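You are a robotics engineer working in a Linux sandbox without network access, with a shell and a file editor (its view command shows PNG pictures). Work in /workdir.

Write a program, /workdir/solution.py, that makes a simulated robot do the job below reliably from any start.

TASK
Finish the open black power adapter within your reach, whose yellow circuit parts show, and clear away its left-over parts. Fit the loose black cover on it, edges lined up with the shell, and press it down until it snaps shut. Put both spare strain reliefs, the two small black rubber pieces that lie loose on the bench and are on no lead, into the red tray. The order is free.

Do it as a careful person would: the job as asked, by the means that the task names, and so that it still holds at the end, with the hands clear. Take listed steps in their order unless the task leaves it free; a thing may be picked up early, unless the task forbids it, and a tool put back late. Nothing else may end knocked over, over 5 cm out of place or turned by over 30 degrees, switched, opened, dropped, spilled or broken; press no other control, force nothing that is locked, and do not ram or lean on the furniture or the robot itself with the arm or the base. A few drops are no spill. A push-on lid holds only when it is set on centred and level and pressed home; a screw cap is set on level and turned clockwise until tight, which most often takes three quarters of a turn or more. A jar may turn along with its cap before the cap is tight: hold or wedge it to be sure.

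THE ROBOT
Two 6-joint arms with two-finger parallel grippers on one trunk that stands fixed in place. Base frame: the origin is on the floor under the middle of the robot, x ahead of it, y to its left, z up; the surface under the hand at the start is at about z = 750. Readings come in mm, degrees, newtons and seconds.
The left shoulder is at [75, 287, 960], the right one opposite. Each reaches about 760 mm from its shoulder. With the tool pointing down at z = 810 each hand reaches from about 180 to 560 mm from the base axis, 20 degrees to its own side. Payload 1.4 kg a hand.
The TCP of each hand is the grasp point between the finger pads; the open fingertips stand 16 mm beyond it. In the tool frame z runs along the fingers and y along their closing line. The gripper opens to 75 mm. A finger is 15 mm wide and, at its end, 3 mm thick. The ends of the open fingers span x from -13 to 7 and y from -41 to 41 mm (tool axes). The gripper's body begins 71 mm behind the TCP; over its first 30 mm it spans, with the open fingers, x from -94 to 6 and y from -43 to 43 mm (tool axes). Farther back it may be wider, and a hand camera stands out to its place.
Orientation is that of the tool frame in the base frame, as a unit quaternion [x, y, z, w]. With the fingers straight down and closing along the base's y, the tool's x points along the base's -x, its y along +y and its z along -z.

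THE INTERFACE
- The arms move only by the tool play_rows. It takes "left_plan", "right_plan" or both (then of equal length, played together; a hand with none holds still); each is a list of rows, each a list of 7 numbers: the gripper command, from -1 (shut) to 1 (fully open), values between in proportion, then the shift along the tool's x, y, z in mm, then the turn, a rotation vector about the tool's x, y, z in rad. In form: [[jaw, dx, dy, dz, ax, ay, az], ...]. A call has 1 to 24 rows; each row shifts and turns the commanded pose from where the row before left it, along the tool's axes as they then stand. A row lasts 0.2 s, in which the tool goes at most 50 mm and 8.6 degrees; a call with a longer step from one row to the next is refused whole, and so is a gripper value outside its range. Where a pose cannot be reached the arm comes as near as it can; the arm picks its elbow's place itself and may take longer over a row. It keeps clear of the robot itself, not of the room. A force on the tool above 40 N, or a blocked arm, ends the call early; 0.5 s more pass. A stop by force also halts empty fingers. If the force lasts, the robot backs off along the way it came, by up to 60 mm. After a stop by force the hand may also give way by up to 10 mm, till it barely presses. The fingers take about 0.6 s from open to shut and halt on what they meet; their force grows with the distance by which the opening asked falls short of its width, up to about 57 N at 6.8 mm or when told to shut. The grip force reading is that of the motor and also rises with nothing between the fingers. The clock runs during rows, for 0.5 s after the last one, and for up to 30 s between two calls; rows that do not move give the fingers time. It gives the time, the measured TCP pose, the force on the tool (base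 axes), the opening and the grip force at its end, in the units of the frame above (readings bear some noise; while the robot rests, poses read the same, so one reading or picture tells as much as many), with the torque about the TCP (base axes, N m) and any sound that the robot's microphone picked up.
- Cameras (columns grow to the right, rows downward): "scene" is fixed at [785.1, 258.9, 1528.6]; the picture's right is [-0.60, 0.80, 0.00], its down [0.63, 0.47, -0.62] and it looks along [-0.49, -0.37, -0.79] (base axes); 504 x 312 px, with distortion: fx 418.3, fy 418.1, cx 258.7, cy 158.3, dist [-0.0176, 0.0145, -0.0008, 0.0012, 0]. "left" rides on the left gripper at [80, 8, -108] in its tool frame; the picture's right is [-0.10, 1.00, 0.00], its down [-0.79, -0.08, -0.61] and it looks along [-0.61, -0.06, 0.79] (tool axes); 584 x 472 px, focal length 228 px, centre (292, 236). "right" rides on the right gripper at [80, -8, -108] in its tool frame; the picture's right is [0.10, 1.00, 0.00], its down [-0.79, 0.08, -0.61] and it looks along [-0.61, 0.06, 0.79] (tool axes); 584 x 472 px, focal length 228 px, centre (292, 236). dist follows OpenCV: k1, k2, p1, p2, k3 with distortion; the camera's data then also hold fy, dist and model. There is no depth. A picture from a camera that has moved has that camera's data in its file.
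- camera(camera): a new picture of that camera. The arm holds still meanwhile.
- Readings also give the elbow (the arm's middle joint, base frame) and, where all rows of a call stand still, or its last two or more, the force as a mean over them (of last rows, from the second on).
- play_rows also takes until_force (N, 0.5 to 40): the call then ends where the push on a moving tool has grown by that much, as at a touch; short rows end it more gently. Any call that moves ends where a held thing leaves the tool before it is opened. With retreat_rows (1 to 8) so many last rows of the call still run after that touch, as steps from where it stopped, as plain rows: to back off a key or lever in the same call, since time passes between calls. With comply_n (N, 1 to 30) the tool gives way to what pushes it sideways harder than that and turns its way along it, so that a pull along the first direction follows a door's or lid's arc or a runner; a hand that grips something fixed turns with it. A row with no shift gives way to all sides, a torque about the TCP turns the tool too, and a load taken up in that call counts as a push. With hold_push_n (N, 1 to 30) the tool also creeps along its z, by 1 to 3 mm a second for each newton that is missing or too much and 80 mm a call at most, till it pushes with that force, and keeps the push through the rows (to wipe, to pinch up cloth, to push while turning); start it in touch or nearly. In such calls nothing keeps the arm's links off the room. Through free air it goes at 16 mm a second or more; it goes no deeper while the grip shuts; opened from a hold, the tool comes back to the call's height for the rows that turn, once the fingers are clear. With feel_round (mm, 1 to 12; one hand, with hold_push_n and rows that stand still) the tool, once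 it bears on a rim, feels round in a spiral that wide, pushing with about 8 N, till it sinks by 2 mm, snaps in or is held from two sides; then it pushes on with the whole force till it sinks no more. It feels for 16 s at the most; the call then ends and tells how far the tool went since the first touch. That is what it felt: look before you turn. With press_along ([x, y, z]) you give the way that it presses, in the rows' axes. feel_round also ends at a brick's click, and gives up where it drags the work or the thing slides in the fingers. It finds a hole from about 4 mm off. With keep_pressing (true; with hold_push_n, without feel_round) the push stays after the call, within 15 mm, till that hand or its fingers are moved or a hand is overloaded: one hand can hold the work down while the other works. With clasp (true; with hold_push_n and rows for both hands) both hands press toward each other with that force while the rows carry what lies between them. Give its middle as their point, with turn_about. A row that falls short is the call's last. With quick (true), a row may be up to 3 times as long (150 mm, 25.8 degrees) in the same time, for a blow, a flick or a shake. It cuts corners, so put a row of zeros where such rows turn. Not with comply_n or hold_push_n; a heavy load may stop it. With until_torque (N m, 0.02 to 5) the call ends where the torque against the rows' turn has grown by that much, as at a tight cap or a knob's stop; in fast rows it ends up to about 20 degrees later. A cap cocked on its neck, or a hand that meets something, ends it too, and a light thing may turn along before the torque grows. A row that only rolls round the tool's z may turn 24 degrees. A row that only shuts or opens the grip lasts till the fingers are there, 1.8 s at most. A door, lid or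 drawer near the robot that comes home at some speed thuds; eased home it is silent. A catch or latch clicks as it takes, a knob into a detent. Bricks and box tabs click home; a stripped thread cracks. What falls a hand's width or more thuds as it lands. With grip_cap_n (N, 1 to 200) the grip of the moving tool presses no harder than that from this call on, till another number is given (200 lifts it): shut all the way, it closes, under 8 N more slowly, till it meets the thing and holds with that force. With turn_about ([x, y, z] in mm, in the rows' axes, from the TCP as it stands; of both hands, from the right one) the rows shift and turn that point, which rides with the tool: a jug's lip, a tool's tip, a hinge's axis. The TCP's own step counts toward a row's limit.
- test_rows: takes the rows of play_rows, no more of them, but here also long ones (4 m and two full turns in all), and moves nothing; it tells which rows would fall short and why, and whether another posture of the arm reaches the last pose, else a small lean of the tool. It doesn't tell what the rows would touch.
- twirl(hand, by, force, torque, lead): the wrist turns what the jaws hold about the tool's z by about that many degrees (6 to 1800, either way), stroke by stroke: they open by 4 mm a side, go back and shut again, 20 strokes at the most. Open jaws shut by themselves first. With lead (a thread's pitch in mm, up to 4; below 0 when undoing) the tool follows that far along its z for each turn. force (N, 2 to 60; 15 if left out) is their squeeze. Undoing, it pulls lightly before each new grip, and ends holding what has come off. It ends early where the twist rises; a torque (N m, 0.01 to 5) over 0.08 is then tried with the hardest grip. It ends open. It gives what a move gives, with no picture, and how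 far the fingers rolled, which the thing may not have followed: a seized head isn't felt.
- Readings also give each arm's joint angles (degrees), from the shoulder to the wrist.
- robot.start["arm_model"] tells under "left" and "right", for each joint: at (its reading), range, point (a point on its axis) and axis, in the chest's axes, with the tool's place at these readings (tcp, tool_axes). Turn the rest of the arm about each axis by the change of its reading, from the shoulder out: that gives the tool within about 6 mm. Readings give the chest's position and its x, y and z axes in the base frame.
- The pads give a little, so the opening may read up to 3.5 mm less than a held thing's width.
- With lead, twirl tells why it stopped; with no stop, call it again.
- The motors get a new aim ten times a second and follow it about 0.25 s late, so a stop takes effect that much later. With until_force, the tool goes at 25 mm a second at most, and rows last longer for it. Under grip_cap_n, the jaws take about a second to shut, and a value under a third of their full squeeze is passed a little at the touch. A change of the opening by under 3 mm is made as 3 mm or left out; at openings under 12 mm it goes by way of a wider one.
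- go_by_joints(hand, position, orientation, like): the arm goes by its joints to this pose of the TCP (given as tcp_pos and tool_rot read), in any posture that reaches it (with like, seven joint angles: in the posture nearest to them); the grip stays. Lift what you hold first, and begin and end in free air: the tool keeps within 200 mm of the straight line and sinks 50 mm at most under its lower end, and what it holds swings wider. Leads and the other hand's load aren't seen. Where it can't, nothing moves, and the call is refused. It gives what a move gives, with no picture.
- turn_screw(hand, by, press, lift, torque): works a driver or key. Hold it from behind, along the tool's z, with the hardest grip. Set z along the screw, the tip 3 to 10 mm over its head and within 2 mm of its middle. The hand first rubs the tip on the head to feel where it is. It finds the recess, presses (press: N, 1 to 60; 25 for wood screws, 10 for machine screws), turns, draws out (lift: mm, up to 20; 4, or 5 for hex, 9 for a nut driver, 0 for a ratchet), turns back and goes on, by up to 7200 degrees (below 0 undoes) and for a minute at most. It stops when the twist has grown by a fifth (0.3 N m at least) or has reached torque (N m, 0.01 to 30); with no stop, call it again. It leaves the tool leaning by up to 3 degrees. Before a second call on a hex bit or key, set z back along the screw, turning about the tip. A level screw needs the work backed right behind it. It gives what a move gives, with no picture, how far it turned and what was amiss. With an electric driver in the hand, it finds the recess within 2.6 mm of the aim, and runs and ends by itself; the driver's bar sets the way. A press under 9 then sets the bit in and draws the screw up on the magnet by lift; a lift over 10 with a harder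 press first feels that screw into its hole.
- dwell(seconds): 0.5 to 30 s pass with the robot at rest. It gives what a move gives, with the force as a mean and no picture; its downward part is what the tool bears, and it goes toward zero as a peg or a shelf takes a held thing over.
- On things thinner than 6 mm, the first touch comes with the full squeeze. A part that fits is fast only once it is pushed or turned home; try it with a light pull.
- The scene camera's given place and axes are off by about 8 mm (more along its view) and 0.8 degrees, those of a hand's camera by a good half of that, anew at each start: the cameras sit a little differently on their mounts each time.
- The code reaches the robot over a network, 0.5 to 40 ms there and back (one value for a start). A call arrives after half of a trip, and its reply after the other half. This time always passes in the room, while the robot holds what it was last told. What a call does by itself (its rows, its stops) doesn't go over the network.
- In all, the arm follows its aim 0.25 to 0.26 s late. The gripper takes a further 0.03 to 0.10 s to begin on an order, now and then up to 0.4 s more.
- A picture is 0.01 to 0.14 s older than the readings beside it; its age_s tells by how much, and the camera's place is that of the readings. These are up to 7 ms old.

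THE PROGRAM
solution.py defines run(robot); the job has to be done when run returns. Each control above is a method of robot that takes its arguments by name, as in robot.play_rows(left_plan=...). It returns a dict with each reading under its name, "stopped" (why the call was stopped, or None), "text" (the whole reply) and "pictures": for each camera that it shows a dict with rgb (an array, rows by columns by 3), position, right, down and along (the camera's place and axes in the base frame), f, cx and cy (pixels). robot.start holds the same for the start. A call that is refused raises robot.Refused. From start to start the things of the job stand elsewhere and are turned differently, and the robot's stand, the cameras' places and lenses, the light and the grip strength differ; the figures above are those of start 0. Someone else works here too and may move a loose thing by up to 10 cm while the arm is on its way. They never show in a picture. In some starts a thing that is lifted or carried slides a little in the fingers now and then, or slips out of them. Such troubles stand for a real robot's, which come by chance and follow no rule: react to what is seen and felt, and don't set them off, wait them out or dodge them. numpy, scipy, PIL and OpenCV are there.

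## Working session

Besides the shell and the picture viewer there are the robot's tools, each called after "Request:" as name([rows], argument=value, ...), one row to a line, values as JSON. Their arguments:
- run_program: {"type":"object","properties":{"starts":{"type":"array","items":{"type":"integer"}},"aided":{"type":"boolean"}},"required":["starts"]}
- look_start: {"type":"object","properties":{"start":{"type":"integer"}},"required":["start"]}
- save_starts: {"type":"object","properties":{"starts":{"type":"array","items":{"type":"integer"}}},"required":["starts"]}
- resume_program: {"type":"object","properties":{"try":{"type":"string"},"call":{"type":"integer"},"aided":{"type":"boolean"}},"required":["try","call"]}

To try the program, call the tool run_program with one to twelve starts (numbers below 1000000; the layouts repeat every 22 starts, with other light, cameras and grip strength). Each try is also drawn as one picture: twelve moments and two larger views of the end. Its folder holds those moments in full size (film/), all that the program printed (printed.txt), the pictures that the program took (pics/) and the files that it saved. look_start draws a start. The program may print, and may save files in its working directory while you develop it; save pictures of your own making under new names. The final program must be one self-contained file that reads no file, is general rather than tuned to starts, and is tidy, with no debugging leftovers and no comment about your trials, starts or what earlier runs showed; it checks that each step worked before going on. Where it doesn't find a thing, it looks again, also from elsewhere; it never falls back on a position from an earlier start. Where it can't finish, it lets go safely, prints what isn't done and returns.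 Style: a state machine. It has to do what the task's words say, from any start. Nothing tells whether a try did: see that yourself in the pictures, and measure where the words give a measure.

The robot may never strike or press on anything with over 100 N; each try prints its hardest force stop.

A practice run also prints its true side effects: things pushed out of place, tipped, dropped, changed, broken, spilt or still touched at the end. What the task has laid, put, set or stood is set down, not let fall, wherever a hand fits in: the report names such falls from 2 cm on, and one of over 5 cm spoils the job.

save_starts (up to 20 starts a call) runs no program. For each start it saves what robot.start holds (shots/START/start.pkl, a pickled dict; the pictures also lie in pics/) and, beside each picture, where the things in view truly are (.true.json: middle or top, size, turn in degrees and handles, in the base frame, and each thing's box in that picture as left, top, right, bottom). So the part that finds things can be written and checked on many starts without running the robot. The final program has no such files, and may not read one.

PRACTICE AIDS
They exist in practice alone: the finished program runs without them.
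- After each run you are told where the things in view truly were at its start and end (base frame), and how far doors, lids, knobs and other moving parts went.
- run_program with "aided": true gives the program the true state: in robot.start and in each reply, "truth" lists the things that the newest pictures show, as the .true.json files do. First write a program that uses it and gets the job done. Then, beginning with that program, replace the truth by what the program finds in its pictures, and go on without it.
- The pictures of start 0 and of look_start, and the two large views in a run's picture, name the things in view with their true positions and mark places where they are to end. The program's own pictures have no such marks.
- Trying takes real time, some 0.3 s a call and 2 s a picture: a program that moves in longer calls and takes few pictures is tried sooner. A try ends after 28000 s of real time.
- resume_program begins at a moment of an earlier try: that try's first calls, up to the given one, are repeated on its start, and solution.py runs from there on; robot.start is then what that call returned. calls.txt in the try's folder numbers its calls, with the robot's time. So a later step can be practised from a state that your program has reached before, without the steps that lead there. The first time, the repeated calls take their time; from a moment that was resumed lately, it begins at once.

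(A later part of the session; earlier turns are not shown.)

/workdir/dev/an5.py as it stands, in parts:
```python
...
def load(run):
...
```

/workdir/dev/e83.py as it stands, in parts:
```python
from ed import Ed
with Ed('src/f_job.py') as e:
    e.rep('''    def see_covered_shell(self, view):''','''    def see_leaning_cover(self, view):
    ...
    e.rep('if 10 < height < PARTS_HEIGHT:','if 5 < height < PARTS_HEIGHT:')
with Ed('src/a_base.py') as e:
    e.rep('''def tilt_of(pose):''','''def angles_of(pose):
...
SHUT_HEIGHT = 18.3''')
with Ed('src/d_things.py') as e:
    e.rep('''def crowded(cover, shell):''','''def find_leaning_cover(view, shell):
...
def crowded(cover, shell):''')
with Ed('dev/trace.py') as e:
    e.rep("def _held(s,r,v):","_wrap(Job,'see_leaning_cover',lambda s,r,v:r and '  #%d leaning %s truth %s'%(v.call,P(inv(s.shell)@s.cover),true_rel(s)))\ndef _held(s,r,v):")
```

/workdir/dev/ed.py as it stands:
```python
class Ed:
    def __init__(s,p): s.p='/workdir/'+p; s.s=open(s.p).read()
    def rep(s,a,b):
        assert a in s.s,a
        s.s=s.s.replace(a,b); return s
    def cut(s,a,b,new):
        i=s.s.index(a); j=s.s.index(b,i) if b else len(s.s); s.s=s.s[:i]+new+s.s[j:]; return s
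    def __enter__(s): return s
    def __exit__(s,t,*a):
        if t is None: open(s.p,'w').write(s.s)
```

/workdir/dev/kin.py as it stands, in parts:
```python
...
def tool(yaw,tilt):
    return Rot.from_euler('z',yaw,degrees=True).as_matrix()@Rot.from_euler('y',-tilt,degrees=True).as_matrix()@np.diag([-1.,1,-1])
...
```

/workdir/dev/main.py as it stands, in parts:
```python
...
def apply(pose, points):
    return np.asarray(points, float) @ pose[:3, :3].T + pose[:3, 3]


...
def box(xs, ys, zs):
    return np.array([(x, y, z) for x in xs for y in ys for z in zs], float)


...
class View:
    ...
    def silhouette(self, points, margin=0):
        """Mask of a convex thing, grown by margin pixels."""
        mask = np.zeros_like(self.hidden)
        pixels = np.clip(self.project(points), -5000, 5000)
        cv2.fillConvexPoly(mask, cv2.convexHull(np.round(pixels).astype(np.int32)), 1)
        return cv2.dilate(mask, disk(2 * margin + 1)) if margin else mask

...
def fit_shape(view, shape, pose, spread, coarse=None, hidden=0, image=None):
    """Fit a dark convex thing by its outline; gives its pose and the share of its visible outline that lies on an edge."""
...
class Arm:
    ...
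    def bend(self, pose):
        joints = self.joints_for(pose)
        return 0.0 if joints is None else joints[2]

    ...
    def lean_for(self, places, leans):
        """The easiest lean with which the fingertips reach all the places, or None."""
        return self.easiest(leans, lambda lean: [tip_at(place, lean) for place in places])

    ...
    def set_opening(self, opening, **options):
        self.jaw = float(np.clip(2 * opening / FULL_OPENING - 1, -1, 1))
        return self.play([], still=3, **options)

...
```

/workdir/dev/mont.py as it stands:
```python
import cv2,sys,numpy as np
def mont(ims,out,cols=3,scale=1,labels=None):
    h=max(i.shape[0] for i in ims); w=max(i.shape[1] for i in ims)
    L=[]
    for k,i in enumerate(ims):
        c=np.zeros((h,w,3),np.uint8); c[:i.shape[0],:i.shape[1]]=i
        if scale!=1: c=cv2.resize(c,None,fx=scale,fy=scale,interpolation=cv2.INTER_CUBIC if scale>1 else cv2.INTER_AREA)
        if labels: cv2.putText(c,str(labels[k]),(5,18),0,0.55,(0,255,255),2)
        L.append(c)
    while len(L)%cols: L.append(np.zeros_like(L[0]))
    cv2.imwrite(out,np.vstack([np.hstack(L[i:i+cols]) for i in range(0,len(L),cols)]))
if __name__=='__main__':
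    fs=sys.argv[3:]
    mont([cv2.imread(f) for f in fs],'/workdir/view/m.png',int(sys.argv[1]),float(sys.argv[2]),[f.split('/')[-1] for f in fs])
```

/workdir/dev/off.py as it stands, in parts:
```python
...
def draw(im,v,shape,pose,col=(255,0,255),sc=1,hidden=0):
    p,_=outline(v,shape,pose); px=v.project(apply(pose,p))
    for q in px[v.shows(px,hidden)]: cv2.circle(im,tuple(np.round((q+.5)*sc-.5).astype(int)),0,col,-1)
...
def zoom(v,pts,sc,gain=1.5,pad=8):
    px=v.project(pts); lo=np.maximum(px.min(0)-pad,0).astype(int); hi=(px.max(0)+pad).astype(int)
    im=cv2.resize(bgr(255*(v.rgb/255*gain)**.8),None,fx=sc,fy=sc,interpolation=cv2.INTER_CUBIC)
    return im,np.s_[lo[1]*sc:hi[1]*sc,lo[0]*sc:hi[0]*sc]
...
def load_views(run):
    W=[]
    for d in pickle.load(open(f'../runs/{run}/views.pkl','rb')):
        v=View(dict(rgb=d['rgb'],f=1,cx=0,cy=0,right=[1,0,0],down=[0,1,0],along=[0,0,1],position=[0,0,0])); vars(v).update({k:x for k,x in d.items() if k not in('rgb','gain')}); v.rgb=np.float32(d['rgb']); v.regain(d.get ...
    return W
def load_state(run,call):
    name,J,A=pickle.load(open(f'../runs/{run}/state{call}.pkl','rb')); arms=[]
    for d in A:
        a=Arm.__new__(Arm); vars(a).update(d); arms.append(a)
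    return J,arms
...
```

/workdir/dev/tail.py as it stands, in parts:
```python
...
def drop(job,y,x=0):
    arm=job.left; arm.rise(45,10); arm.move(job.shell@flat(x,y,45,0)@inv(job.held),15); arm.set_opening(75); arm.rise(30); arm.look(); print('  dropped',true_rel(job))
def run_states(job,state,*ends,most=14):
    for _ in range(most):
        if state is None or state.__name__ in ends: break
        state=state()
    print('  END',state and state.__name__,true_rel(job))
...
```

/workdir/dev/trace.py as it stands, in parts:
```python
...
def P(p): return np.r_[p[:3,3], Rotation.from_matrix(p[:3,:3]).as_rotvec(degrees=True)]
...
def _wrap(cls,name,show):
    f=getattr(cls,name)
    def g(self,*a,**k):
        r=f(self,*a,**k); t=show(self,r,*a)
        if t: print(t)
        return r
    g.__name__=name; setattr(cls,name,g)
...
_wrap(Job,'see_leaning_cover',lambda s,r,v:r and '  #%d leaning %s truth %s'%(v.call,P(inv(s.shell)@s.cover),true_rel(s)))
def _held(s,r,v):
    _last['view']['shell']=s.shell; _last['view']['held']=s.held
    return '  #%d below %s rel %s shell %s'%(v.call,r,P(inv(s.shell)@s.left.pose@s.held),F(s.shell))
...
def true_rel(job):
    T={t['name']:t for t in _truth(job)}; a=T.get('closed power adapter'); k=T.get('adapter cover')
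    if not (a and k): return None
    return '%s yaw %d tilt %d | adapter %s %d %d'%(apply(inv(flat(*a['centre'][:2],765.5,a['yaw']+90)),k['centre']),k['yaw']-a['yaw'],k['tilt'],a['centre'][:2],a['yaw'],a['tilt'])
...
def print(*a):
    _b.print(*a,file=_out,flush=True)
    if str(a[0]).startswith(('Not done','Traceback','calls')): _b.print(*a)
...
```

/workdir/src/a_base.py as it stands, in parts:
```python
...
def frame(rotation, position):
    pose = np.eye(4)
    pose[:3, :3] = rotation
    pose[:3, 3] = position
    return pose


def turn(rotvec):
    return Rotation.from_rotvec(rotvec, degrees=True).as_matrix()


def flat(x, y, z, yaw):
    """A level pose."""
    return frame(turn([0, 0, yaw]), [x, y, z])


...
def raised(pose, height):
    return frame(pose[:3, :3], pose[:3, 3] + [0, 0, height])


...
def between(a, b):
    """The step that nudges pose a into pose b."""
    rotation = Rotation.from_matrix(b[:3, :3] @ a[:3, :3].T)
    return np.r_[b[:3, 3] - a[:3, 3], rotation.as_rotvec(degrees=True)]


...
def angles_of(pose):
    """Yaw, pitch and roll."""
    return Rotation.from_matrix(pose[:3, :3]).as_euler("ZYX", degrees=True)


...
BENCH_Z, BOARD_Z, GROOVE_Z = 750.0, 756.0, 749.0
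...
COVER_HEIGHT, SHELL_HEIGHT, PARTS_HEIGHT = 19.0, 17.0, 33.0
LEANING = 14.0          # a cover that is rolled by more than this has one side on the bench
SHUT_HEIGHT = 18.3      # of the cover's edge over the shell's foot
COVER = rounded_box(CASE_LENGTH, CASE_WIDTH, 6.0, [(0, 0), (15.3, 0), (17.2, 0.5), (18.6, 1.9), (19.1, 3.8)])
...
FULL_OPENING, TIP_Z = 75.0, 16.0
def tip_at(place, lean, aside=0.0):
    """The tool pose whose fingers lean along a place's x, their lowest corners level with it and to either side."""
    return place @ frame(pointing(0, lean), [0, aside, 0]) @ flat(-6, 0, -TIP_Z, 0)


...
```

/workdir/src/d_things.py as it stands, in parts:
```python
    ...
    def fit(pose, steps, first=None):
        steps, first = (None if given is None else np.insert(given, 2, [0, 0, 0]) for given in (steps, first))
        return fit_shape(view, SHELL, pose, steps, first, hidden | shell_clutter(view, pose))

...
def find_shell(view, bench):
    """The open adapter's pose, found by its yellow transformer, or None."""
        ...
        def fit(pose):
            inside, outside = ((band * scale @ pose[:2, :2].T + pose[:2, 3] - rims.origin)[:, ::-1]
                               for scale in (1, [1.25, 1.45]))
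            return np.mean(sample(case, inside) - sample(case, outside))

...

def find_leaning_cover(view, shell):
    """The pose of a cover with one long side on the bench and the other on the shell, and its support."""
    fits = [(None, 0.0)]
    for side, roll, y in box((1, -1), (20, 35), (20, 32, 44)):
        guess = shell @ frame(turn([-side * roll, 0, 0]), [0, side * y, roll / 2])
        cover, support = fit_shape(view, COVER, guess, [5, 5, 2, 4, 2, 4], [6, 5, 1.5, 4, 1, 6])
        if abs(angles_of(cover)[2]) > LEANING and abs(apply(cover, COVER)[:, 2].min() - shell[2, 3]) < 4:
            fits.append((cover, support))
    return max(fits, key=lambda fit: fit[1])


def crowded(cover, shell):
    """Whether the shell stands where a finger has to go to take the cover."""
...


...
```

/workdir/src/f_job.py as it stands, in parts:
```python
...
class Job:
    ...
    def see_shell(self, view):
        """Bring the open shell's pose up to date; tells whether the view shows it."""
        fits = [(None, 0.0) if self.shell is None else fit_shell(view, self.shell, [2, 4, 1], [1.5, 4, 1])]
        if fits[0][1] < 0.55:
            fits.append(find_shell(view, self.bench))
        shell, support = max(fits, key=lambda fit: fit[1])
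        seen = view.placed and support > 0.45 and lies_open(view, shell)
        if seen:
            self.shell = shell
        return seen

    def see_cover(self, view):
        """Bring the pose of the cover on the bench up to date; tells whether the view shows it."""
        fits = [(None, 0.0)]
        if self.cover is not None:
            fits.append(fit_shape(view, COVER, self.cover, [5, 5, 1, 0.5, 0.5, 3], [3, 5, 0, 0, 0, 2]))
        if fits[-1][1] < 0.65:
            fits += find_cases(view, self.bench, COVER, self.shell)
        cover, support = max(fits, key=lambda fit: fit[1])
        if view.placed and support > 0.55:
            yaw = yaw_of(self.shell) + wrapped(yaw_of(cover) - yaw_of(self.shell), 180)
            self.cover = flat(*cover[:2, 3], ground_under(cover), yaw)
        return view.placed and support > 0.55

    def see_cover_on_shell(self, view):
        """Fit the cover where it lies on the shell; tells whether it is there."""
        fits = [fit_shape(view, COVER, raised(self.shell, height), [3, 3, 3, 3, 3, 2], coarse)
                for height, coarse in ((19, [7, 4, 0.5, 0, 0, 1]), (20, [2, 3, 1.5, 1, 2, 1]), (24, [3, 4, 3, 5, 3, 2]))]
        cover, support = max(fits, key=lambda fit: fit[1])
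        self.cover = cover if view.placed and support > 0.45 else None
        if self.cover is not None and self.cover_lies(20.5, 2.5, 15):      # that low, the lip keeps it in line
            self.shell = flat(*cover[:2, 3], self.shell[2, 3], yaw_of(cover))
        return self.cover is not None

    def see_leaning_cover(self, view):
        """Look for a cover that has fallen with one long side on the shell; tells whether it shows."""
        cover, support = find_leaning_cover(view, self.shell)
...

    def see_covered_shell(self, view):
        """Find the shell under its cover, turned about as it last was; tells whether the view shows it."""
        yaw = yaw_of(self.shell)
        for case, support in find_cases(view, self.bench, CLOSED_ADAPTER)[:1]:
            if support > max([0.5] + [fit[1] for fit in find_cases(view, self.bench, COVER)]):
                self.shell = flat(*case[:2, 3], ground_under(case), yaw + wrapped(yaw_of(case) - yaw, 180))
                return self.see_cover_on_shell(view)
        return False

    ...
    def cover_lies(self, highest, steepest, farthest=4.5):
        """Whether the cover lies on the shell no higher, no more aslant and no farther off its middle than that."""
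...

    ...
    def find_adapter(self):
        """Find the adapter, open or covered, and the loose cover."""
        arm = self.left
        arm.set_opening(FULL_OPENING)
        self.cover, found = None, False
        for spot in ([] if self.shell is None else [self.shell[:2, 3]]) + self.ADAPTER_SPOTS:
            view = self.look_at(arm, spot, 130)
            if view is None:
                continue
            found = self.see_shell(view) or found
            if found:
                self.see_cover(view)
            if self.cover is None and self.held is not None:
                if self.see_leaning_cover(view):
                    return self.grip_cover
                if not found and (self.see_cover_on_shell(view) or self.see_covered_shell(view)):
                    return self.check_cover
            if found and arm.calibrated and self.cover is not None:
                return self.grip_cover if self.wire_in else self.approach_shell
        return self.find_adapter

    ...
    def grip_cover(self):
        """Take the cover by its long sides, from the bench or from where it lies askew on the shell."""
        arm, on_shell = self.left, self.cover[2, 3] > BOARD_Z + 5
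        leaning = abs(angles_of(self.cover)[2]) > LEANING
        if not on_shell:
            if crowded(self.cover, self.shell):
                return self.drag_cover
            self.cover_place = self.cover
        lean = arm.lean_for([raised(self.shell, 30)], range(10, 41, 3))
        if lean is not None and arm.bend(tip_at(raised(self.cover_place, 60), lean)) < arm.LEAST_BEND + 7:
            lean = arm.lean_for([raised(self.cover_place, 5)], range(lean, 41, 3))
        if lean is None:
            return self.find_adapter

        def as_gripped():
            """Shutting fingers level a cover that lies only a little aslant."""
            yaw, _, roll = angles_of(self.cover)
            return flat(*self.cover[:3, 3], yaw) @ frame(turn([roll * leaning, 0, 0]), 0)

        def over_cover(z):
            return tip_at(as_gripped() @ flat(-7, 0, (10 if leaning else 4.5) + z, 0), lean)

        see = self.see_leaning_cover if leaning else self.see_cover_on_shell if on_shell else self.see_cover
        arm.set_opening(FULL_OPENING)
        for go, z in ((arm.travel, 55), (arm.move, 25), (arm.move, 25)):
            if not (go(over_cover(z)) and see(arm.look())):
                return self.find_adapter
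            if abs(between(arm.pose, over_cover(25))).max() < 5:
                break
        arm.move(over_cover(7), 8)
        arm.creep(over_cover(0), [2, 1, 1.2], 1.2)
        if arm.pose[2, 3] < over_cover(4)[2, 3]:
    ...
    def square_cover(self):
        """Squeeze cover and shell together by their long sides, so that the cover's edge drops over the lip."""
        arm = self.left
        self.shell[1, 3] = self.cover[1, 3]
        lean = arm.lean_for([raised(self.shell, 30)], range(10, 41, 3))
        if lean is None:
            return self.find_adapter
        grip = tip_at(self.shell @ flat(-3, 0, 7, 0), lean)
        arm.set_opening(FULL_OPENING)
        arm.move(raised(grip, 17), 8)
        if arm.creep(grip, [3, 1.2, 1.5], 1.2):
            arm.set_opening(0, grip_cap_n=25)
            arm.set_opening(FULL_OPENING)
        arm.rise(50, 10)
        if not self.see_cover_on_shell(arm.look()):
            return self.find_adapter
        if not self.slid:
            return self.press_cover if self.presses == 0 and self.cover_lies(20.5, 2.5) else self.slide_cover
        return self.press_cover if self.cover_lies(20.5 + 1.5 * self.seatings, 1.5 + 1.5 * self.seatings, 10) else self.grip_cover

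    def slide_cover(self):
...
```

```bash
cd /workdir/dev; cat > e84.py <<'E'
from ed import Ed
with Ed('src/f_job.py') as e:
    e.rep('''        if fits[0][1] < 0.55:
            fits.append(find_shell(view, self.bench))
        shell, support''','''        if fits[0][1] < 0.55:
            shell, support = find_shell(view, self.bench)
            fits.append((shell, support - 0.15 * (self.shell is not None)))      # it has seldom moved far
        shell, support''')
    e.cut('''            found = self.see_shell(view) or found''','''            if found and arm.calibrated''','''            if self.held is not None and self.see_leaning_cover(view):
                return self.grip_cover
            found = self.see_shell(view) or found
            if found:
                self.see_cover(view)
            elif self.held is not None and (self.see_cover_on_shell(view) or self.see_covered_shell(view)):
                return self.check_cover
''')
    e.cut('''        fits = [fit_shape(view, COVER, raised(self.shell, height)''','''        cover, support = max(fits''','''        fits = [fit_shape(view, COVER, self.shell @ frame(turn([-2 * aside, 0, 0]), [0, aside, height]),
                          [3, 3, 3, 3, 3, 2], coarse)
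                for aside, height, coarse in ((0, 19, [7, 4, 0.5, 0, 0, 1]), (0, 20, [2, 3, 1.5, 1, 2, 1]),
                                              (0, 24, [3, 4, 3, 5, 3, 2]), (7, 20, [4, 3, 2, 4, 4, 2]),
                                              (-7, 20, [4, 3, 2, 4, 4, 2]))]
''')
    e.rep('''    def see_covered_shell(self, view):''','''    def follow_cover(self, view):
        """Bring the pose of a cover that lies askew on the shell up to date; tells whether the view shows it."""
        self.cover, support = fit_shape(view, COVER, self.cover, [3, 3, 3, 3, 3, 2], [3, 4, 2, 2, 2, 2])
        return view.placed and support > 0.45

    def see_covered_shell(self, view):''')
    e.cut('''        arm, on_shell = self.left, self.cover[2, 3] > BOARD_Z + 5''','''        arm.set_opening(FULL_OPENING)
        for go, z in ((arm.travel, 55)''','''        arm, on_shell = self.left, self.cover[2, 3] > BOARD_Z + 5
        leaning = abs(angles_of(self.cover)[2]) > LEANING
        if not on_shell:
            if crowded(self.cover, self.shell):
                return self.drag_cover
            self.cover_place = self.cover

        def as_gripped():
            """Shutting fingers level a cover that lies only a little aslant."""
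            yaw, _, roll = angles_of(self.cover)
            return flat(*self.cover[:3, 3], yaw) @ frame(turn([roll * leaning, 0, 0]), 0)

        def over_cover(z):
            return tip_at(as_gripped() @ flat(-7, 0, (9 if leaning else 4.5) + z, 0), lean)

        lean = arm.lean_for([raised(as_gripped() if leaning else self.shell, 30)], range(10, 41, 3))
        if lean is not None and arm.bend(tip_at(raised(self.cover_place, 60), lean)) < arm.LEAST_BEND + 7:
            lean = arm.lean_for([raised(self.cover_place, 5)], range(lean, 41, 3))
        if lean is None:
            return self.find_adapter
        see = self.follow_cover if on_shell else self.see_cover
''')
with Ed('src/a_base.py') as e:
    e.rep('LEANING = 14.0          # a cover that is rolled by more than this has one side on the bench','LEANING = 12.0          # a cover that is rolled by more than this has slid off the shell to one side')
with Ed('src/d_things.py') as e:
    e.rep('if abs(angles_of(cover)[2]) > LEANING and','if abs(angles_of(cover)[2]) > LEANING and')
with Ed('dev/trace.py') as e:
    e.rep("def _held(s,r,v):","_wrap(Job,'follow_cover',lambda s,r,v:'  #%d follow %s %s truth %s'%(v.call,r,P(inv(s.shell)@s.cover),true_rel(s)))\ndef _held(s,r,v):")
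E
python e84.py; ./build.sh tail.py; cat > t86.py <<'E'
from off import *
import re
for run in sys.argv[1:]:
    txt=open(f'../runs/{run}/trace.txt').read(); W={v.call:v for v in load_views(run)}
    states=sorted(int(c) for c in re.findall(r'== \w+ #(\d+)',txt))
    for m in re.finditer(r'#(\d+) on shell (\[.*?\]|None) truth (\[.*?\]) yaw (\S+) tilt (\d+)',txt):
        c=int(m[1]); J,_=load_state(run,max(s for s in states if s<c)); v=W[c]; sh=J['shell']
        H=((0, 19, [7, 4, 0.5, 0, 0, 1]), (0, 20, [2, 3, 1.5, 1, 2, 1]),(0, 24, [3, 4, 3, 5, 3, 2]), (7, 20, [4, 3, 2, 4, 4, 2]),(-7, 20, [4, 3, 2, 4, 4, 2]))
        F=[fit_shape(v, COVER, sh @ frame(turn([-2 * a, 0, 0]), [0, a, h]),[3, 3, 3, 3, 3, 2], co) for a,h,co in H]
        s=[f[1] for f in F]; b=int(np.argmax(s)); o=int(np.argmax(s[:3]))
        d=abs(between(F[b][0],F[o][0])).max()
        if d>1: print(run[4:],c,np.round(s,2).tolist(),P(inv(sh)@F[o][0]),'->',P(inv(sh)@F[b][0]),m[3],m[4],m[5])
    del W
E
python t86.py 091_start256 081_start25{4,5,6,7,8,9} 081_start26{0,1,2,3}
```

```text
1976 solution.py
start256 19 [0.59, 0.53, 0.58, 0.65, 0.63] [-8.7 10.1 16.8  3.3 -1.9  1.9] -> [ -3.3   7.6  18.6 -14.9  -5.5   0.7] [-6.  10.8 18.5] 0 15
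start259 974 [0.54, 0.53, 0.51, 0.51, 0.54] [-3.8  2.8 20.3 -2.  -2.2 -0.2] -> [  1.9   3.9  21.7   5.5 -14.3   5. ] [ 1.4 -0.1 22.5] -2 4
start259 1212 [0.52, 0.51, 0.41, 0.55, 0.5] [-5.6  1.4 18.9 -1.7  1.  -0.3] -> [  7.8   0.9  12.3  -2.2 -17.1  -0.2] [ 1.4 -0.2 19.5] -5 2
start259 1217 [0.51, 0.5, 0.43, 0.52, 0.53] [-5.5  1.4 18.2 -1.1  1.4  0.1] -> [  3.4   0.7  17.6  -5.5 -15.3  -1. ] [ 1.4 -0.2 19.5] -5 2
```

```bash
cd /workdir/dev; cat > t87.py <<'E'
from off import *
ims=[];lab=[]
for a in sys.argv[1:]:
    run,c=a.split(':'); v=[v for v in load_views(run) if v.call==int(c)][0]
    cov=v.tool@v.held
    im,sl=zoom(v,apply(cov,box((-62,56),(-36,36),(-18,22))),4,1.8,2); draw(im,v,COVER,cov,sc=4); ims.append(im[sl]); lab.append(a+' %.2f'%fit_shape(v,COVER,cov,np.full(6,.01))[1])
mont(ims,'../view/m.png',3,1.0,lab)
E
python t87.py 081_start259:190 081_start259:965 081_start259:1212 081_start259:1217 081_start260:186 081_start255:187
```

```text
(no output)
```

View /workdir/view/m.png

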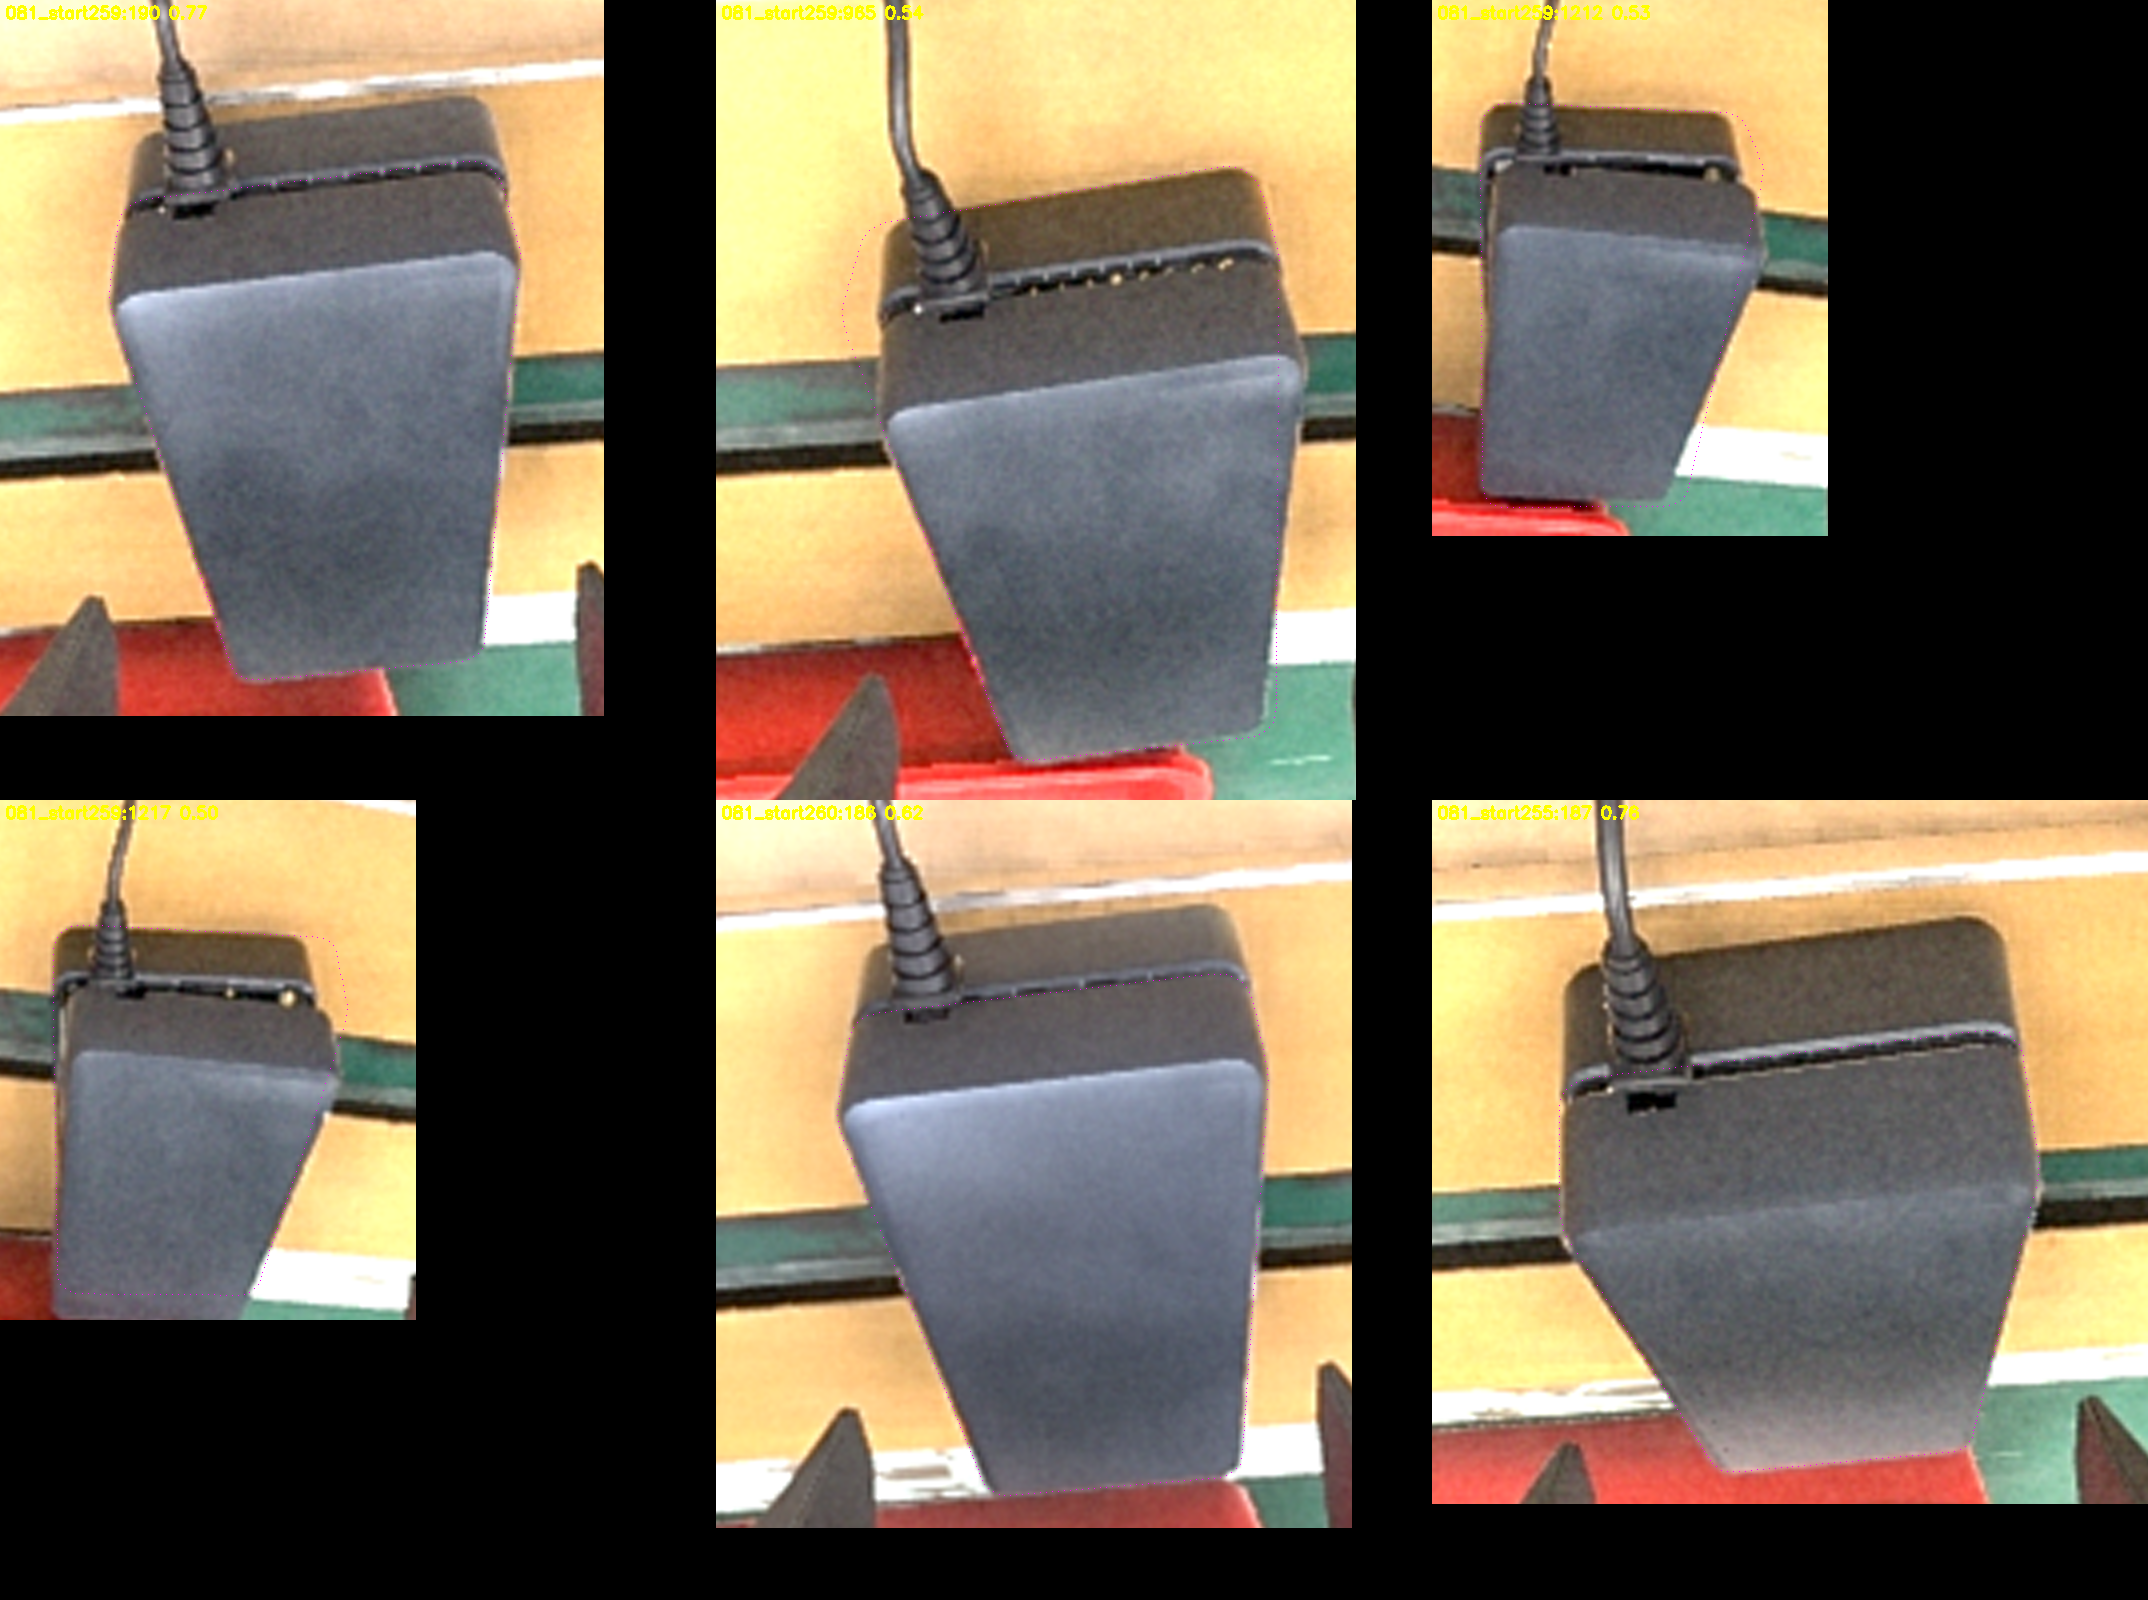

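```bash
cd /workdir/dev; cat > t88.py <<'E'
from off import *
import re
D=[]
for run in sys.argv[1:]:
    txt=open(f'../runs/{run}/trace.txt').read(); W={v.call:v for v in load_views(run)}
    states=sorted(int(c) for c in re.findall(r'== \w+ #(\d+)',txt))
    for m in re.finditer(r'#(\d+) on shell (\[.*?\]|None) truth \[(.*?)\] yaw (\S+) tilt (\d+)',txt):
        c=int(m[1]); J,_=load_state(run,max(s for s in states if s<c)); v=W[c]
        D.append((run[4:],c,v,J['shell'],np.r_[np.array(m[3].split(),float),int(m[4]),int(m[5])]))
    del W
pickle.dump(D,open('../view/onshell.pkl','wb')); print(len(D))
E
python t88.py 091_start256 081_start25{4,5,6,7,8,9} 081_start26{0,1,2,3}
cat > t89.py <<'E'
from off import *
D=pickle.load(open('../view/onshell.pkl','rb'))
H=((0, 19, [7, 4, 0.5, 0, 0, 1]), (0, 20, [2, 3, 1.5, 1, 2, 1]),(0, 24, [3, 4, 3, 5, 3, 2]), (7, 20, [4, 3, 2, 4, 4, 2]),(-7, 20, [4, 3, 2, 4, 4, 2]))
def best(v,sh,mode):
    image=v.lightness; hid=0
    if mode>=1: image=np.where(v.silhouette(apply(sh,box((-85,-48),(-38,38),(0,4)))),np.float32(40),image)
    if mode>=2: hid=v.silhouette(apply(sh,box((-58,-46),(-25,25),(10,24))))
    F=[fit_shape(v, COVER, sh @ frame(turn([-2 * a, 0, 0]), [0, a, h]),[3, 3, 3, 3, 3, 2], co,hid,image) for a,h,co in H]
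    return max(F,key=lambda f:f[1])
for run,c,v,sh,t in D:
    out=''
    for mode in (0,1,2):
        p,s=best(v,sh,mode); r=P(inv(sh)@p); out+=' | %.2f z%+.1f r%.1f p%.1f x%.1f'%(s,r[2]-t[2],r[3],r[4],r[0])
    print(run[5:],c,'z%.1f t%d'%(t[2],t[4]),out)
E
python t89.py
```

```text
69
256 9 z18.5 t15  | 0.66 z+0.3 r-14.8 p-5.4 x-3.7 | 0.60 z+1.1 r-14.8 p-4.3 x-4.0 | 0.75 z+0.6 r-14.4 p-4.7 x-3.7
256 10 z18.5 t15  | 0.63 z+0.5 r-14.7 p-5.2 x-3.8 | 0.58 z+0.6 r-15.2 p-4.6 x-3.4 | 0.72 z+0.4 r-15.1 p-4.7 x-3.2
256 18 z18.5 t15  | 0.66 z-0.6 r-14.8 p-5.7 x-2.8 | 0.60 z+0.3 r-14.9 p-4.7 x-3.3 | 0.74 z+0.0 r-15.0 p-4.8 x-3.0
256 19 z18.5 t15  | 0.65 z+0.1 r-14.9 p-5.5 x-3.3 | 0.61 z+1.7 r-15.0 p-4.1 x-4.6 | 0.73 z+2.3 r-15.0 p-3.8 x-5.2
256 27 z18.5 t15  | 0.63 z+0.6 r-14.9 p-5.1 x-4.2 | 0.58 z+0.7 r-15.2 p-4.4 x-3.7 | 0.71 z+0.5 r-15.2 p-4.5 x-3.4
256 28 z18.5 t15  | 0.63 z+0.5 r-12.6 p-5.8 x-4.7 | 0.57 z+1.1 r-15.1 p-4.4 x-3.8 | 0.71 z+3.0 r-14.5 p-3.1 x-5.6
254 145 z23.5 t1  | 0.83 z-0.4 r0.2 p-2.1 x-1.4 | 0.72 z-0.5 r0.0 p-1.0 x-0.5 | 0.90 z-0.5 r0.1 p-1.1 x-0.5
254 169 z19.5 t0  | 0.86 z-0.3 r-0.1 p-1.3 x-0.4 | 0.75 z-0.4 r-0.0 p-0.5 x0.4 | 0.91 z-0.4 r-0.2 p-0.2 x0.6
254 199 z18.5 t0  | 0.85 z-0.6 r-0.0 p-0.9 x0.3 | 0.71 z-0.7 r0.7 p0.3 x1.1 | 0.87 z-0.7 r0.5 p0.3 x1.1
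255 111 z23.5 t1  | 0.83 z-2.3 r0.3 p-1.0 x-1.0 | 0.83 z-2.3 r0.3 p-1.0 x-1.0 | 0.86 z-1.9 r-0.3 p-0.1 x-0.5
255 134 z23.5 t1  | 0.81 z-2.4 r0.3 p-0.9 x-0.9 | 0.81 z-2.4 r0.3 p-0.9 x-0.9 | 0.85 z-1.9 r-0.2 p0.1 x-0.5
255 169 z19.5 t2  | 0.80 z-2.3 r-0.7 p1.8 x6.9 | 0.80 z-2.1 r-0.7 p2.0 x6.7 | 0.83 z-1.9 r-0.8 p3.0 x7.7
255 187 z19.5 t1  | 0.78 z-2.4 r-0.4 p-0.3 x0.3 | 0.78 z-2.4 r-0.4 p-0.3 x0.3 | 0.83 z-1.7 r-0.8 p0.9 x0.7
255 228 z18.5 t0  | 0.65 z-3.4 r-0.2 p-0.1 x2.9 | 0.65 z-3.5 r-0.3 p-0.2 x2.9 | 0.87 z-3.4 r-0.3 p-0.1 x2.9
256 99 z23.5 t1  | 0.68 z-0.6 r0.2 p-1.4 x-0.9 | 0.68 z-0.5 r0.4 p-1.3 x-1.0 | 0.89 z-0.5 r0.3 p-1.2 x-0.9
256 117 z23.5 t1  | 0.67 z-0.8 r-0.0 p-1.4 x-0.8 | 0.67 z-0.8 r-0.0 p-1.4 x-0.8 | 0.88 z-0.8 r0.1 p-1.3 x-0.8
256 147 z19.5 t0  | 0.68 z-0.9 r0.2 p0.0 x3.8 | 0.68 z-0.9 r0.1 p0.0 x3.8 | 0.85 z-0.9 r0.4 p-0.1 x3.6
256 168 z19.5 t0  | 0.80 z-1.1 r0.1 p-0.5 x-1.4 | 0.80 z-1.1 r0.2 p-0.5 x-1.4 | 0.88 z-0.9 r0.3 p0.0 x-1.0
256 197 z18.5 t0  | 0.68 z-1.1 r0.2 p0.1 x1.6 | 0.68 z-1.1 r0.2 p0.1 x1.6 | 0.89 z-1.1 r0.2 p0.1 x1.7
257 97 z21.5 t6  | 0.74 z-0.5 r-5.3 p-1.0 x-0.4 | 0.74 z-0.5 r-5.3 p-1.0 x-0.4 | 0.87 z-0.3 r-4.9 p-0.4 x-0.2
257 126 z19.5 t0  | 0.84 z-1.1 r0.1 p-0.0 x1.1 | 0.84 z-1.1 r0.1 p-0.0 x1.1 | 0.88 z-0.9 r-0.0 p0.4 x1.3
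257 160 z18.5 t0  | 0.72 z-1.7 r-0.0 p0.1 x1.2 | 0.72 z-1.7 r0.1 p0.1 x1.2 | 0.92 z-1.7 r0.0 p0.1 x1.2
258 106 z23.5 t1  | 0.70 z-0.2 r-0.1 p-1.2 x-0.7 | 0.71 z-0.3 r-0.0 p-1.3 x-0.7 | 0.88 z-0.3 r-0.0 p-1.4 x-0.7
258 135 z23.5 t1  | 0.72 z-0.6 r0.0 p-1.2 x-0.6 | 0.72 z-0.5 r0.0 p-1.0 x-0.6 | 0.90 z-0.5 r-0.0 p-1.0 x-0.6
258 158 z19.5 t0  | 0.72 z-0.8 r0.1 p-0.9 x1.0 | 0.72 z-0.8 r0.1 p-0.9 x1.0 | 0.89 z-0.5 r0.2 p-0.2 x1.3
258 188 z19.5 t0  | 0.86 z-0.4 r0.2 p-1.6 x-0.7 | 0.75 z-0.5 r0.3 p-0.2 x0.3 | 0.91 z-0.5 r0.1 p-0.1 x0.5
258 223 z18.5 t0  | 0.87 z-0.7 r0.2 p-0.9 x0.2 | 0.73 z-0.6 r0.6 p0.4 x0.9 | 0.90 z-0.8 r0.3 p0.2 x1.0
259 120 z23.5 t1  | 0.81 z-1.6 r0.4 p-2.0 x-0.5 | 0.81 z-1.6 r0.4 p-2.0 x-0.5 | 0.87 z-1.4 r0.2 p-1.4 x-0.2
259 151 z23.5 t1  | 0.67 z-1.8 r0.0 p-1.6 x0.3 | 0.67 z-1.8 r0.0 p-1.6 x0.3 | 0.87 z-1.8 r0.0 p-1.5 x0.3
259 190 z22.5 t3  | 0.77 z-2.6 r-1.2 p-3.8 x5.6 | 0.79 z-2.1 r-1.7 p-3.3 x5.1 | 0.85 z-2.0 r-1.9 p-2.5 x5.8
259 213 z22.5 t4  | 0.77 z-2.4 r-2.8 p-4.0 x5.1 | 0.77 z-2.3 r-2.2 p-3.9 x5.0 | 0.89 z-1.9 r-3.9 p-2.8 x5.5
259 218 z22.5 t4  | 0.83 z-2.2 r-0.5 p-4.0 x4.9 | 0.83 z-2.2 r-0.5 p-4.0 x4.9 | 0.84 z-1.9 r-2.5 p-3.1 x5.5
259 220 z22.5 t4  | 0.80 z-1.9 r-0.2 p-3.6 x4.3 | 0.79 z-1.9 r-0.1 p-3.6 x4.2 | 0.81 z-1.8 r-2.1 p-2.9 x4.8
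259 885 z23.5 t1  | 0.70 z-0.6 r-0.8 p-4.3 x-0.2 | 0.70 z-0.6 r-0.8 p-4.3 x-0.2 | 0.71 z-1.1 r0.2 p-1.0 x-0.6
259 912 z23.5 t1  | 0.71 z-1.6 r-0.5 p-1.9 x-0.8 | 0.71 z-1.6 r-0.5 p-1.9 x-0.8 | 0.76 z-1.1 r-4.2 p-3.0 x-0.0
259 942 z22.5 t6  | 0.53 z-4.5 r-2.1 p-3.7 x-3.7 | 0.63 z-0.6 r6.8 p-2.9 x6.9 | 0.67 z-0.8 r5.5 p-3.4 x6.9
259 965 z22.5 t4  | 0.57 z-4.1 r0.3 p-12.1 x4.3 | 0.57 z-3.9 r-0.2 p-11.5 x4.0 | 0.64 z-1.2 r-6.6 p-4.7 x11.8
259 970 z22.5 t4  | 0.74 z-2.1 r-2.6 p-4.3 x10.2 | 0.74 z-2.1 r-2.6 p-4.3 x10.2 | 0.71 z-2.0 r-4.4 p-5.8 x11.0
259 972 z22.5 t4  | 0.54 z-2.3 r-2.1 p-2.3 x-1.3 | 0.60 z+0.4 r0.8 p-7.4 x10.0 | 0.58 z-0.9 r-6.2 p-4.7 x11.5
259 974 z22.5 t4  | 0.54 z-0.8 r5.5 p-14.3 x1.9 | 0.54 z-2.2 r-2.0 p-2.2 x-3.8 | 0.69 z-0.8 r-7.2 p-4.1 x11.2
259 1112 z23.5 t1  | 0.65 z-1.2 r-0.9 p-2.1 x-1.4 | 0.65 z-1.2 r-0.9 p-2.0 x-1.4 | 0.62 z+0.1 r-3.5 p-4.3 x0.4
259 1129 z23.5 t1  | 0.73 z-1.0 r-1.2 p-3.7 x-0.4 | 0.73 z-1.0 r-1.2 p-3.7 x-0.4 | 0.79 z-1.0 r-3.3 p-2.1 x-0.1
259 1164 z19.5 t1  | 0.61 z-1.3 r-5.4 p-2.9 x5.8 | 0.61 z-1.3 r-5.5 p-2.9 x5.9 | 0.63 z-0.6 r-1.5 p-3.1 x7.7
259 1181 z19.5 t1  | 0.57 z-0.2 r-4.9 p-2.6 x4.9 | 0.57 z-0.2 r-4.9 p-2.6 x4.9 | 0.65 z+2.2 r-14.1 p-0.3 x4.6
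259 1208 z19.5 t2  | 0.51 z-1.7 r-10.6 p-4.9 x0.7 | 0.50 z-1.2 r-11.3 p-5.3 x0.6 | 0.61 z-2.5 r-4.9 p-1.3 x10.1
259 1212 z19.5 t2  | 0.55 z-7.2 r-2.2 p-17.1 x7.8 | 0.68 z-1.4 r-9.2 p-3.0 x9.5 | 0.56 z+2.5 r-5.4 p0.3 x6.2
259 1213 z19.5 t2  | 0.52 z+0.0 r-1.8 p1.3 x-6.2 | 0.68 z-1.4 r-9.4 p-3.0 x9.5 | 0.55 z+3.3 r-8.2 p0.9 x5.4
259 1216 z19.5 t2  | 0.54 z-0.1 r-5.0 p-14.9 x2.1 | 0.60 z+1.6 r-3.8 p-1.0 x5.9 | 0.62 z+1.2 r-10.2 p-1.2 x9.0
259 1217 z19.5 t2  | 0.53 z-1.9 r-5.5 p-15.3 x3.4 | 0.61 z-2.2 r-8.4 p-4.9 x11.4 | 0.65 z+1.4 r-10.2 p-1.2 x8.6
260 110 z23.5 t1  | 0.68 z-0.7 r0.1 p-1.4 x-1.2 | 0.68 z-0.7 r0.2 p-1.6 x-1.2 | 0.87 z-0.7 r0.3 p-1.5 x-1.1
260 136 z23.5 t1  | 0.73 z-0.7 r0.3 p-1.7 x-1.1 | 0.73 z-0.7 r0.8 p-1.6 x-1.2 | 0.95 z-0.7 r0.3 p-1.6 x-1.1
260 163 z19.5 t1  | 0.75 z-0.7 r-0.4 p-0.6 x4.3 | 0.76 z-0.6 r-0.1 p-0.5 x4.1 | 0.79 z-0.5 r-0.2 p0.3 x4.8
260 186 z19.5 t0  | 0.64 z-0.5 r0.2 p0.0 x0.4 | 0.64 z-0.5 r0.2 p0.0 x0.4 | 0.83 z-0.6 r0.2 p-0.0 x0.4
260 210 z18.5 t0  | 0.69 z-0.9 r-0.1 p-0.0 x0.1 | 0.69 z-0.9 r-0.1 p-0.0 x0.1 | 0.88 z-0.9 r0.1 p-0.1 x0.0
261 129 z21.5 t6  | 0.72 z-0.4 r-5.2 p-1.5 x-0.4 | 0.72 z-0.2 r-5.2 p-1.5 x-0.7 | 0.89 z-0.2 r-6.0 p-1.1 x-0.1
261 152 z22.5 t6  | 0.76 z-1.3 r-4.6 p-0.5 x0.2 | 0.75 z-1.3 r-4.6 p-0.5 x0.2 | 0.93 z-1.1 r-5.2 p-0.2 x0.4
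261 181 z19.5 t0  | 0.70 z-1.0 r-0.1 p-0.1 x3.0 | 0.70 z-1.0 r-0.1 p-0.1 x3.0 | 0.90 z-1.1 r0.1 p-0.3 x2.9
261 215 z19.5 t0  | 0.72 z-1.0 r0.1 p0.0 x0.0 | 0.72 z-0.9 r0.1 p0.1 x-0.0 | 0.88 z-0.9 r0.1 p0.0 x-0.0
261 245 z18.5 t0  | 0.69 z-1.4 r-0.2 p-0.2 x-0.0 | 0.70 z-1.3 r-0.2 p-0.1 x0.0 | 0.87 z-1.3 r-0.1 p-0.2 x-0.0
262 152 z23.5 t1  | 0.72 z-0.4 r-0.0 p-1.3 x-1.3 | 0.71 z-0.3 r-0.2 p-0.8 x-1.2 | 0.88 z-0.4 r-0.2 p-1.1 x-1.2
262 178 z23.5 t1  | 0.72 z-0.7 r-0.0 p-1.4 x-1.2 | 0.71 z-0.7 r0.0 p-1.3 x-1.0 | 0.88 z-0.7 r0.0 p-1.3 x-1.1
262 205 z19.5 t0  | 0.78 z-0.1 r0.0 p-0.4 x3.3 | 0.78 z-0.1 r0.0 p-0.4 x3.3 | 0.85 z+0.1 r0.2 p0.2 x3.8
262 235 z19.5 t0  | 0.85 z-0.6 r0.1 p-1.4 x-0.2 | 0.85 z-0.4 r-0.4 p-0.6 x0.1 | 0.90 z-0.6 r0.1 p-0.0 x0.9
262 266 z19.5 t0  | 0.86 z-0.7 r0.3 p-1.4 x0.0 | 0.74 z-0.6 r0.3 p-0.2 x0.7 | 0.87 z-0.7 r0.2 p-0.1 x0.9
263 126 z23.5 t1  | 0.68 z-0.7 r-0.1 p-1.4 x-0.9 | 0.68 z-0.7 r-0.1 p-1.4 x-0.9 | 0.91 z-0.7 r-0.1 p-1.4 x-0.8
263 156 z23.5 t1  | 0.70 z-1.1 r0.0 p-1.4 x-0.6 | 0.70 z-1.2 r0.0 p-1.5 x-0.6 | 0.90 z-1.1 r0.0 p-1.4 x-0.6
263 186 z19.5 t0  | 0.66 z-1.3 r0.1 p-0.3 x6.1 | 0.66 z-1.2 r0.3 p-0.2 x6.1 | 0.87 z-1.3 r-0.8 p-0.3 x6.0
263 212 z19.5 t0  | 0.67 z-1.2 r-0.3 p-0.1 x-0.1 | 0.67 z-1.2 r-0.4 p-0.0 x-0.0 | 0.86 z-1.2 r-0.4 p-0.1 x-0.1
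263 237 z18.5 t0  | 0.66 z-1.5 r-0.2 p-0.3 x0.1 | 0.66 z-1.5 r-0.1 p-0.3 x0.1 | 0.86 z-1.5 r-0.2 p-0.3 x0.1
```

```bash
cd /workdir/dev; cat > e85.py <<'E'
from ed import Ed
with Ed('src/d_things.py') as e:
    e.rep('''def find_leaning_cover(view, shell):''','''def fit_cover_on(view, shell):
    """The pose of the cover on the shell, and its support."""
    seam = view.silhouette(apply(shell, box((-58, -46), (-25, 25), (10, 24))))
    foot = view.silhouette(apply(shell, box((-85, -48), (-38, 38), (0, 4))))      # its edge would pass for the cover's
    image = np.where(foot, np.float32(40), view.lightness)
    fits = []
    for aside, height, coarse in ((0, 19, [7, 4, 0.5, 0, 0, 1]), (0, 20, [2, 3, 1.5, 1, 2, 1]), (0, 24, [3, 4, 3, 5, 3, 2]),
                                  (7, 20, [4, 3, 2, 4, 4, 2]), (-7, 20, [4, 3, 2, 4, 4, 2])):
        guess = shell @ frame(turn([-2 * aside, 0, 0]), [0, aside, height])
        fits.append(fit_shape(view, COVER, guess, [3, 3, 3, 3, 3, 2], coarse, seam, image))
    return max(fits, key=lambda fit: fit[1])


def find_leaning_cover(view, shell):''')
with Ed('src/f_job.py') as e:
    e.cut('''        fits = [fit_shape(view, COVER, self.shell @ frame(turn([-2 * aside''','''        if self.cover is not None and self.cover_lies(20.5''','''        cover, support = fit_cover_on(view, self.shell)
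        self.cover = cover if view.placed and support > 0.54 else None
''')
    e.rep('''        return self.press_cover if self.cover_lies(20.5 + 1.5 * self.seatings, 1.5 + 1.5 * self.seatings, 10) else self.grip_cover
''','''        seated = self.cover_lies(21 + 0.6 * self.seatings, 2.2 + 0.6 * self.seatings, 10)
        return self.press_cover if seated else self.grip_cover
''')
    e.rep('''        see = self.follow_cover if on_shell else self.see_cover
''','''        see = self.follow_cover if leaning else self.see_cover_on_shell if on_shell else self.see_cover
''')
    e.rep('Bring the pose of a cover that lies askew on the shell up to date','Bring the pose of a cover that leans on the shell up to date')
E
python e85.py; ./build.sh tail.py;  cat > queue.txt <<'E'
081_start256 drop(job,44); run_states(job,job.find_adapter,'tuck_wire',most=6)
081_start256 drop(job,6,3); run_states(job,job.find_adapter,'tuck_wire','check_tray',most=8)
E
```

```text
1985 solution.py
```

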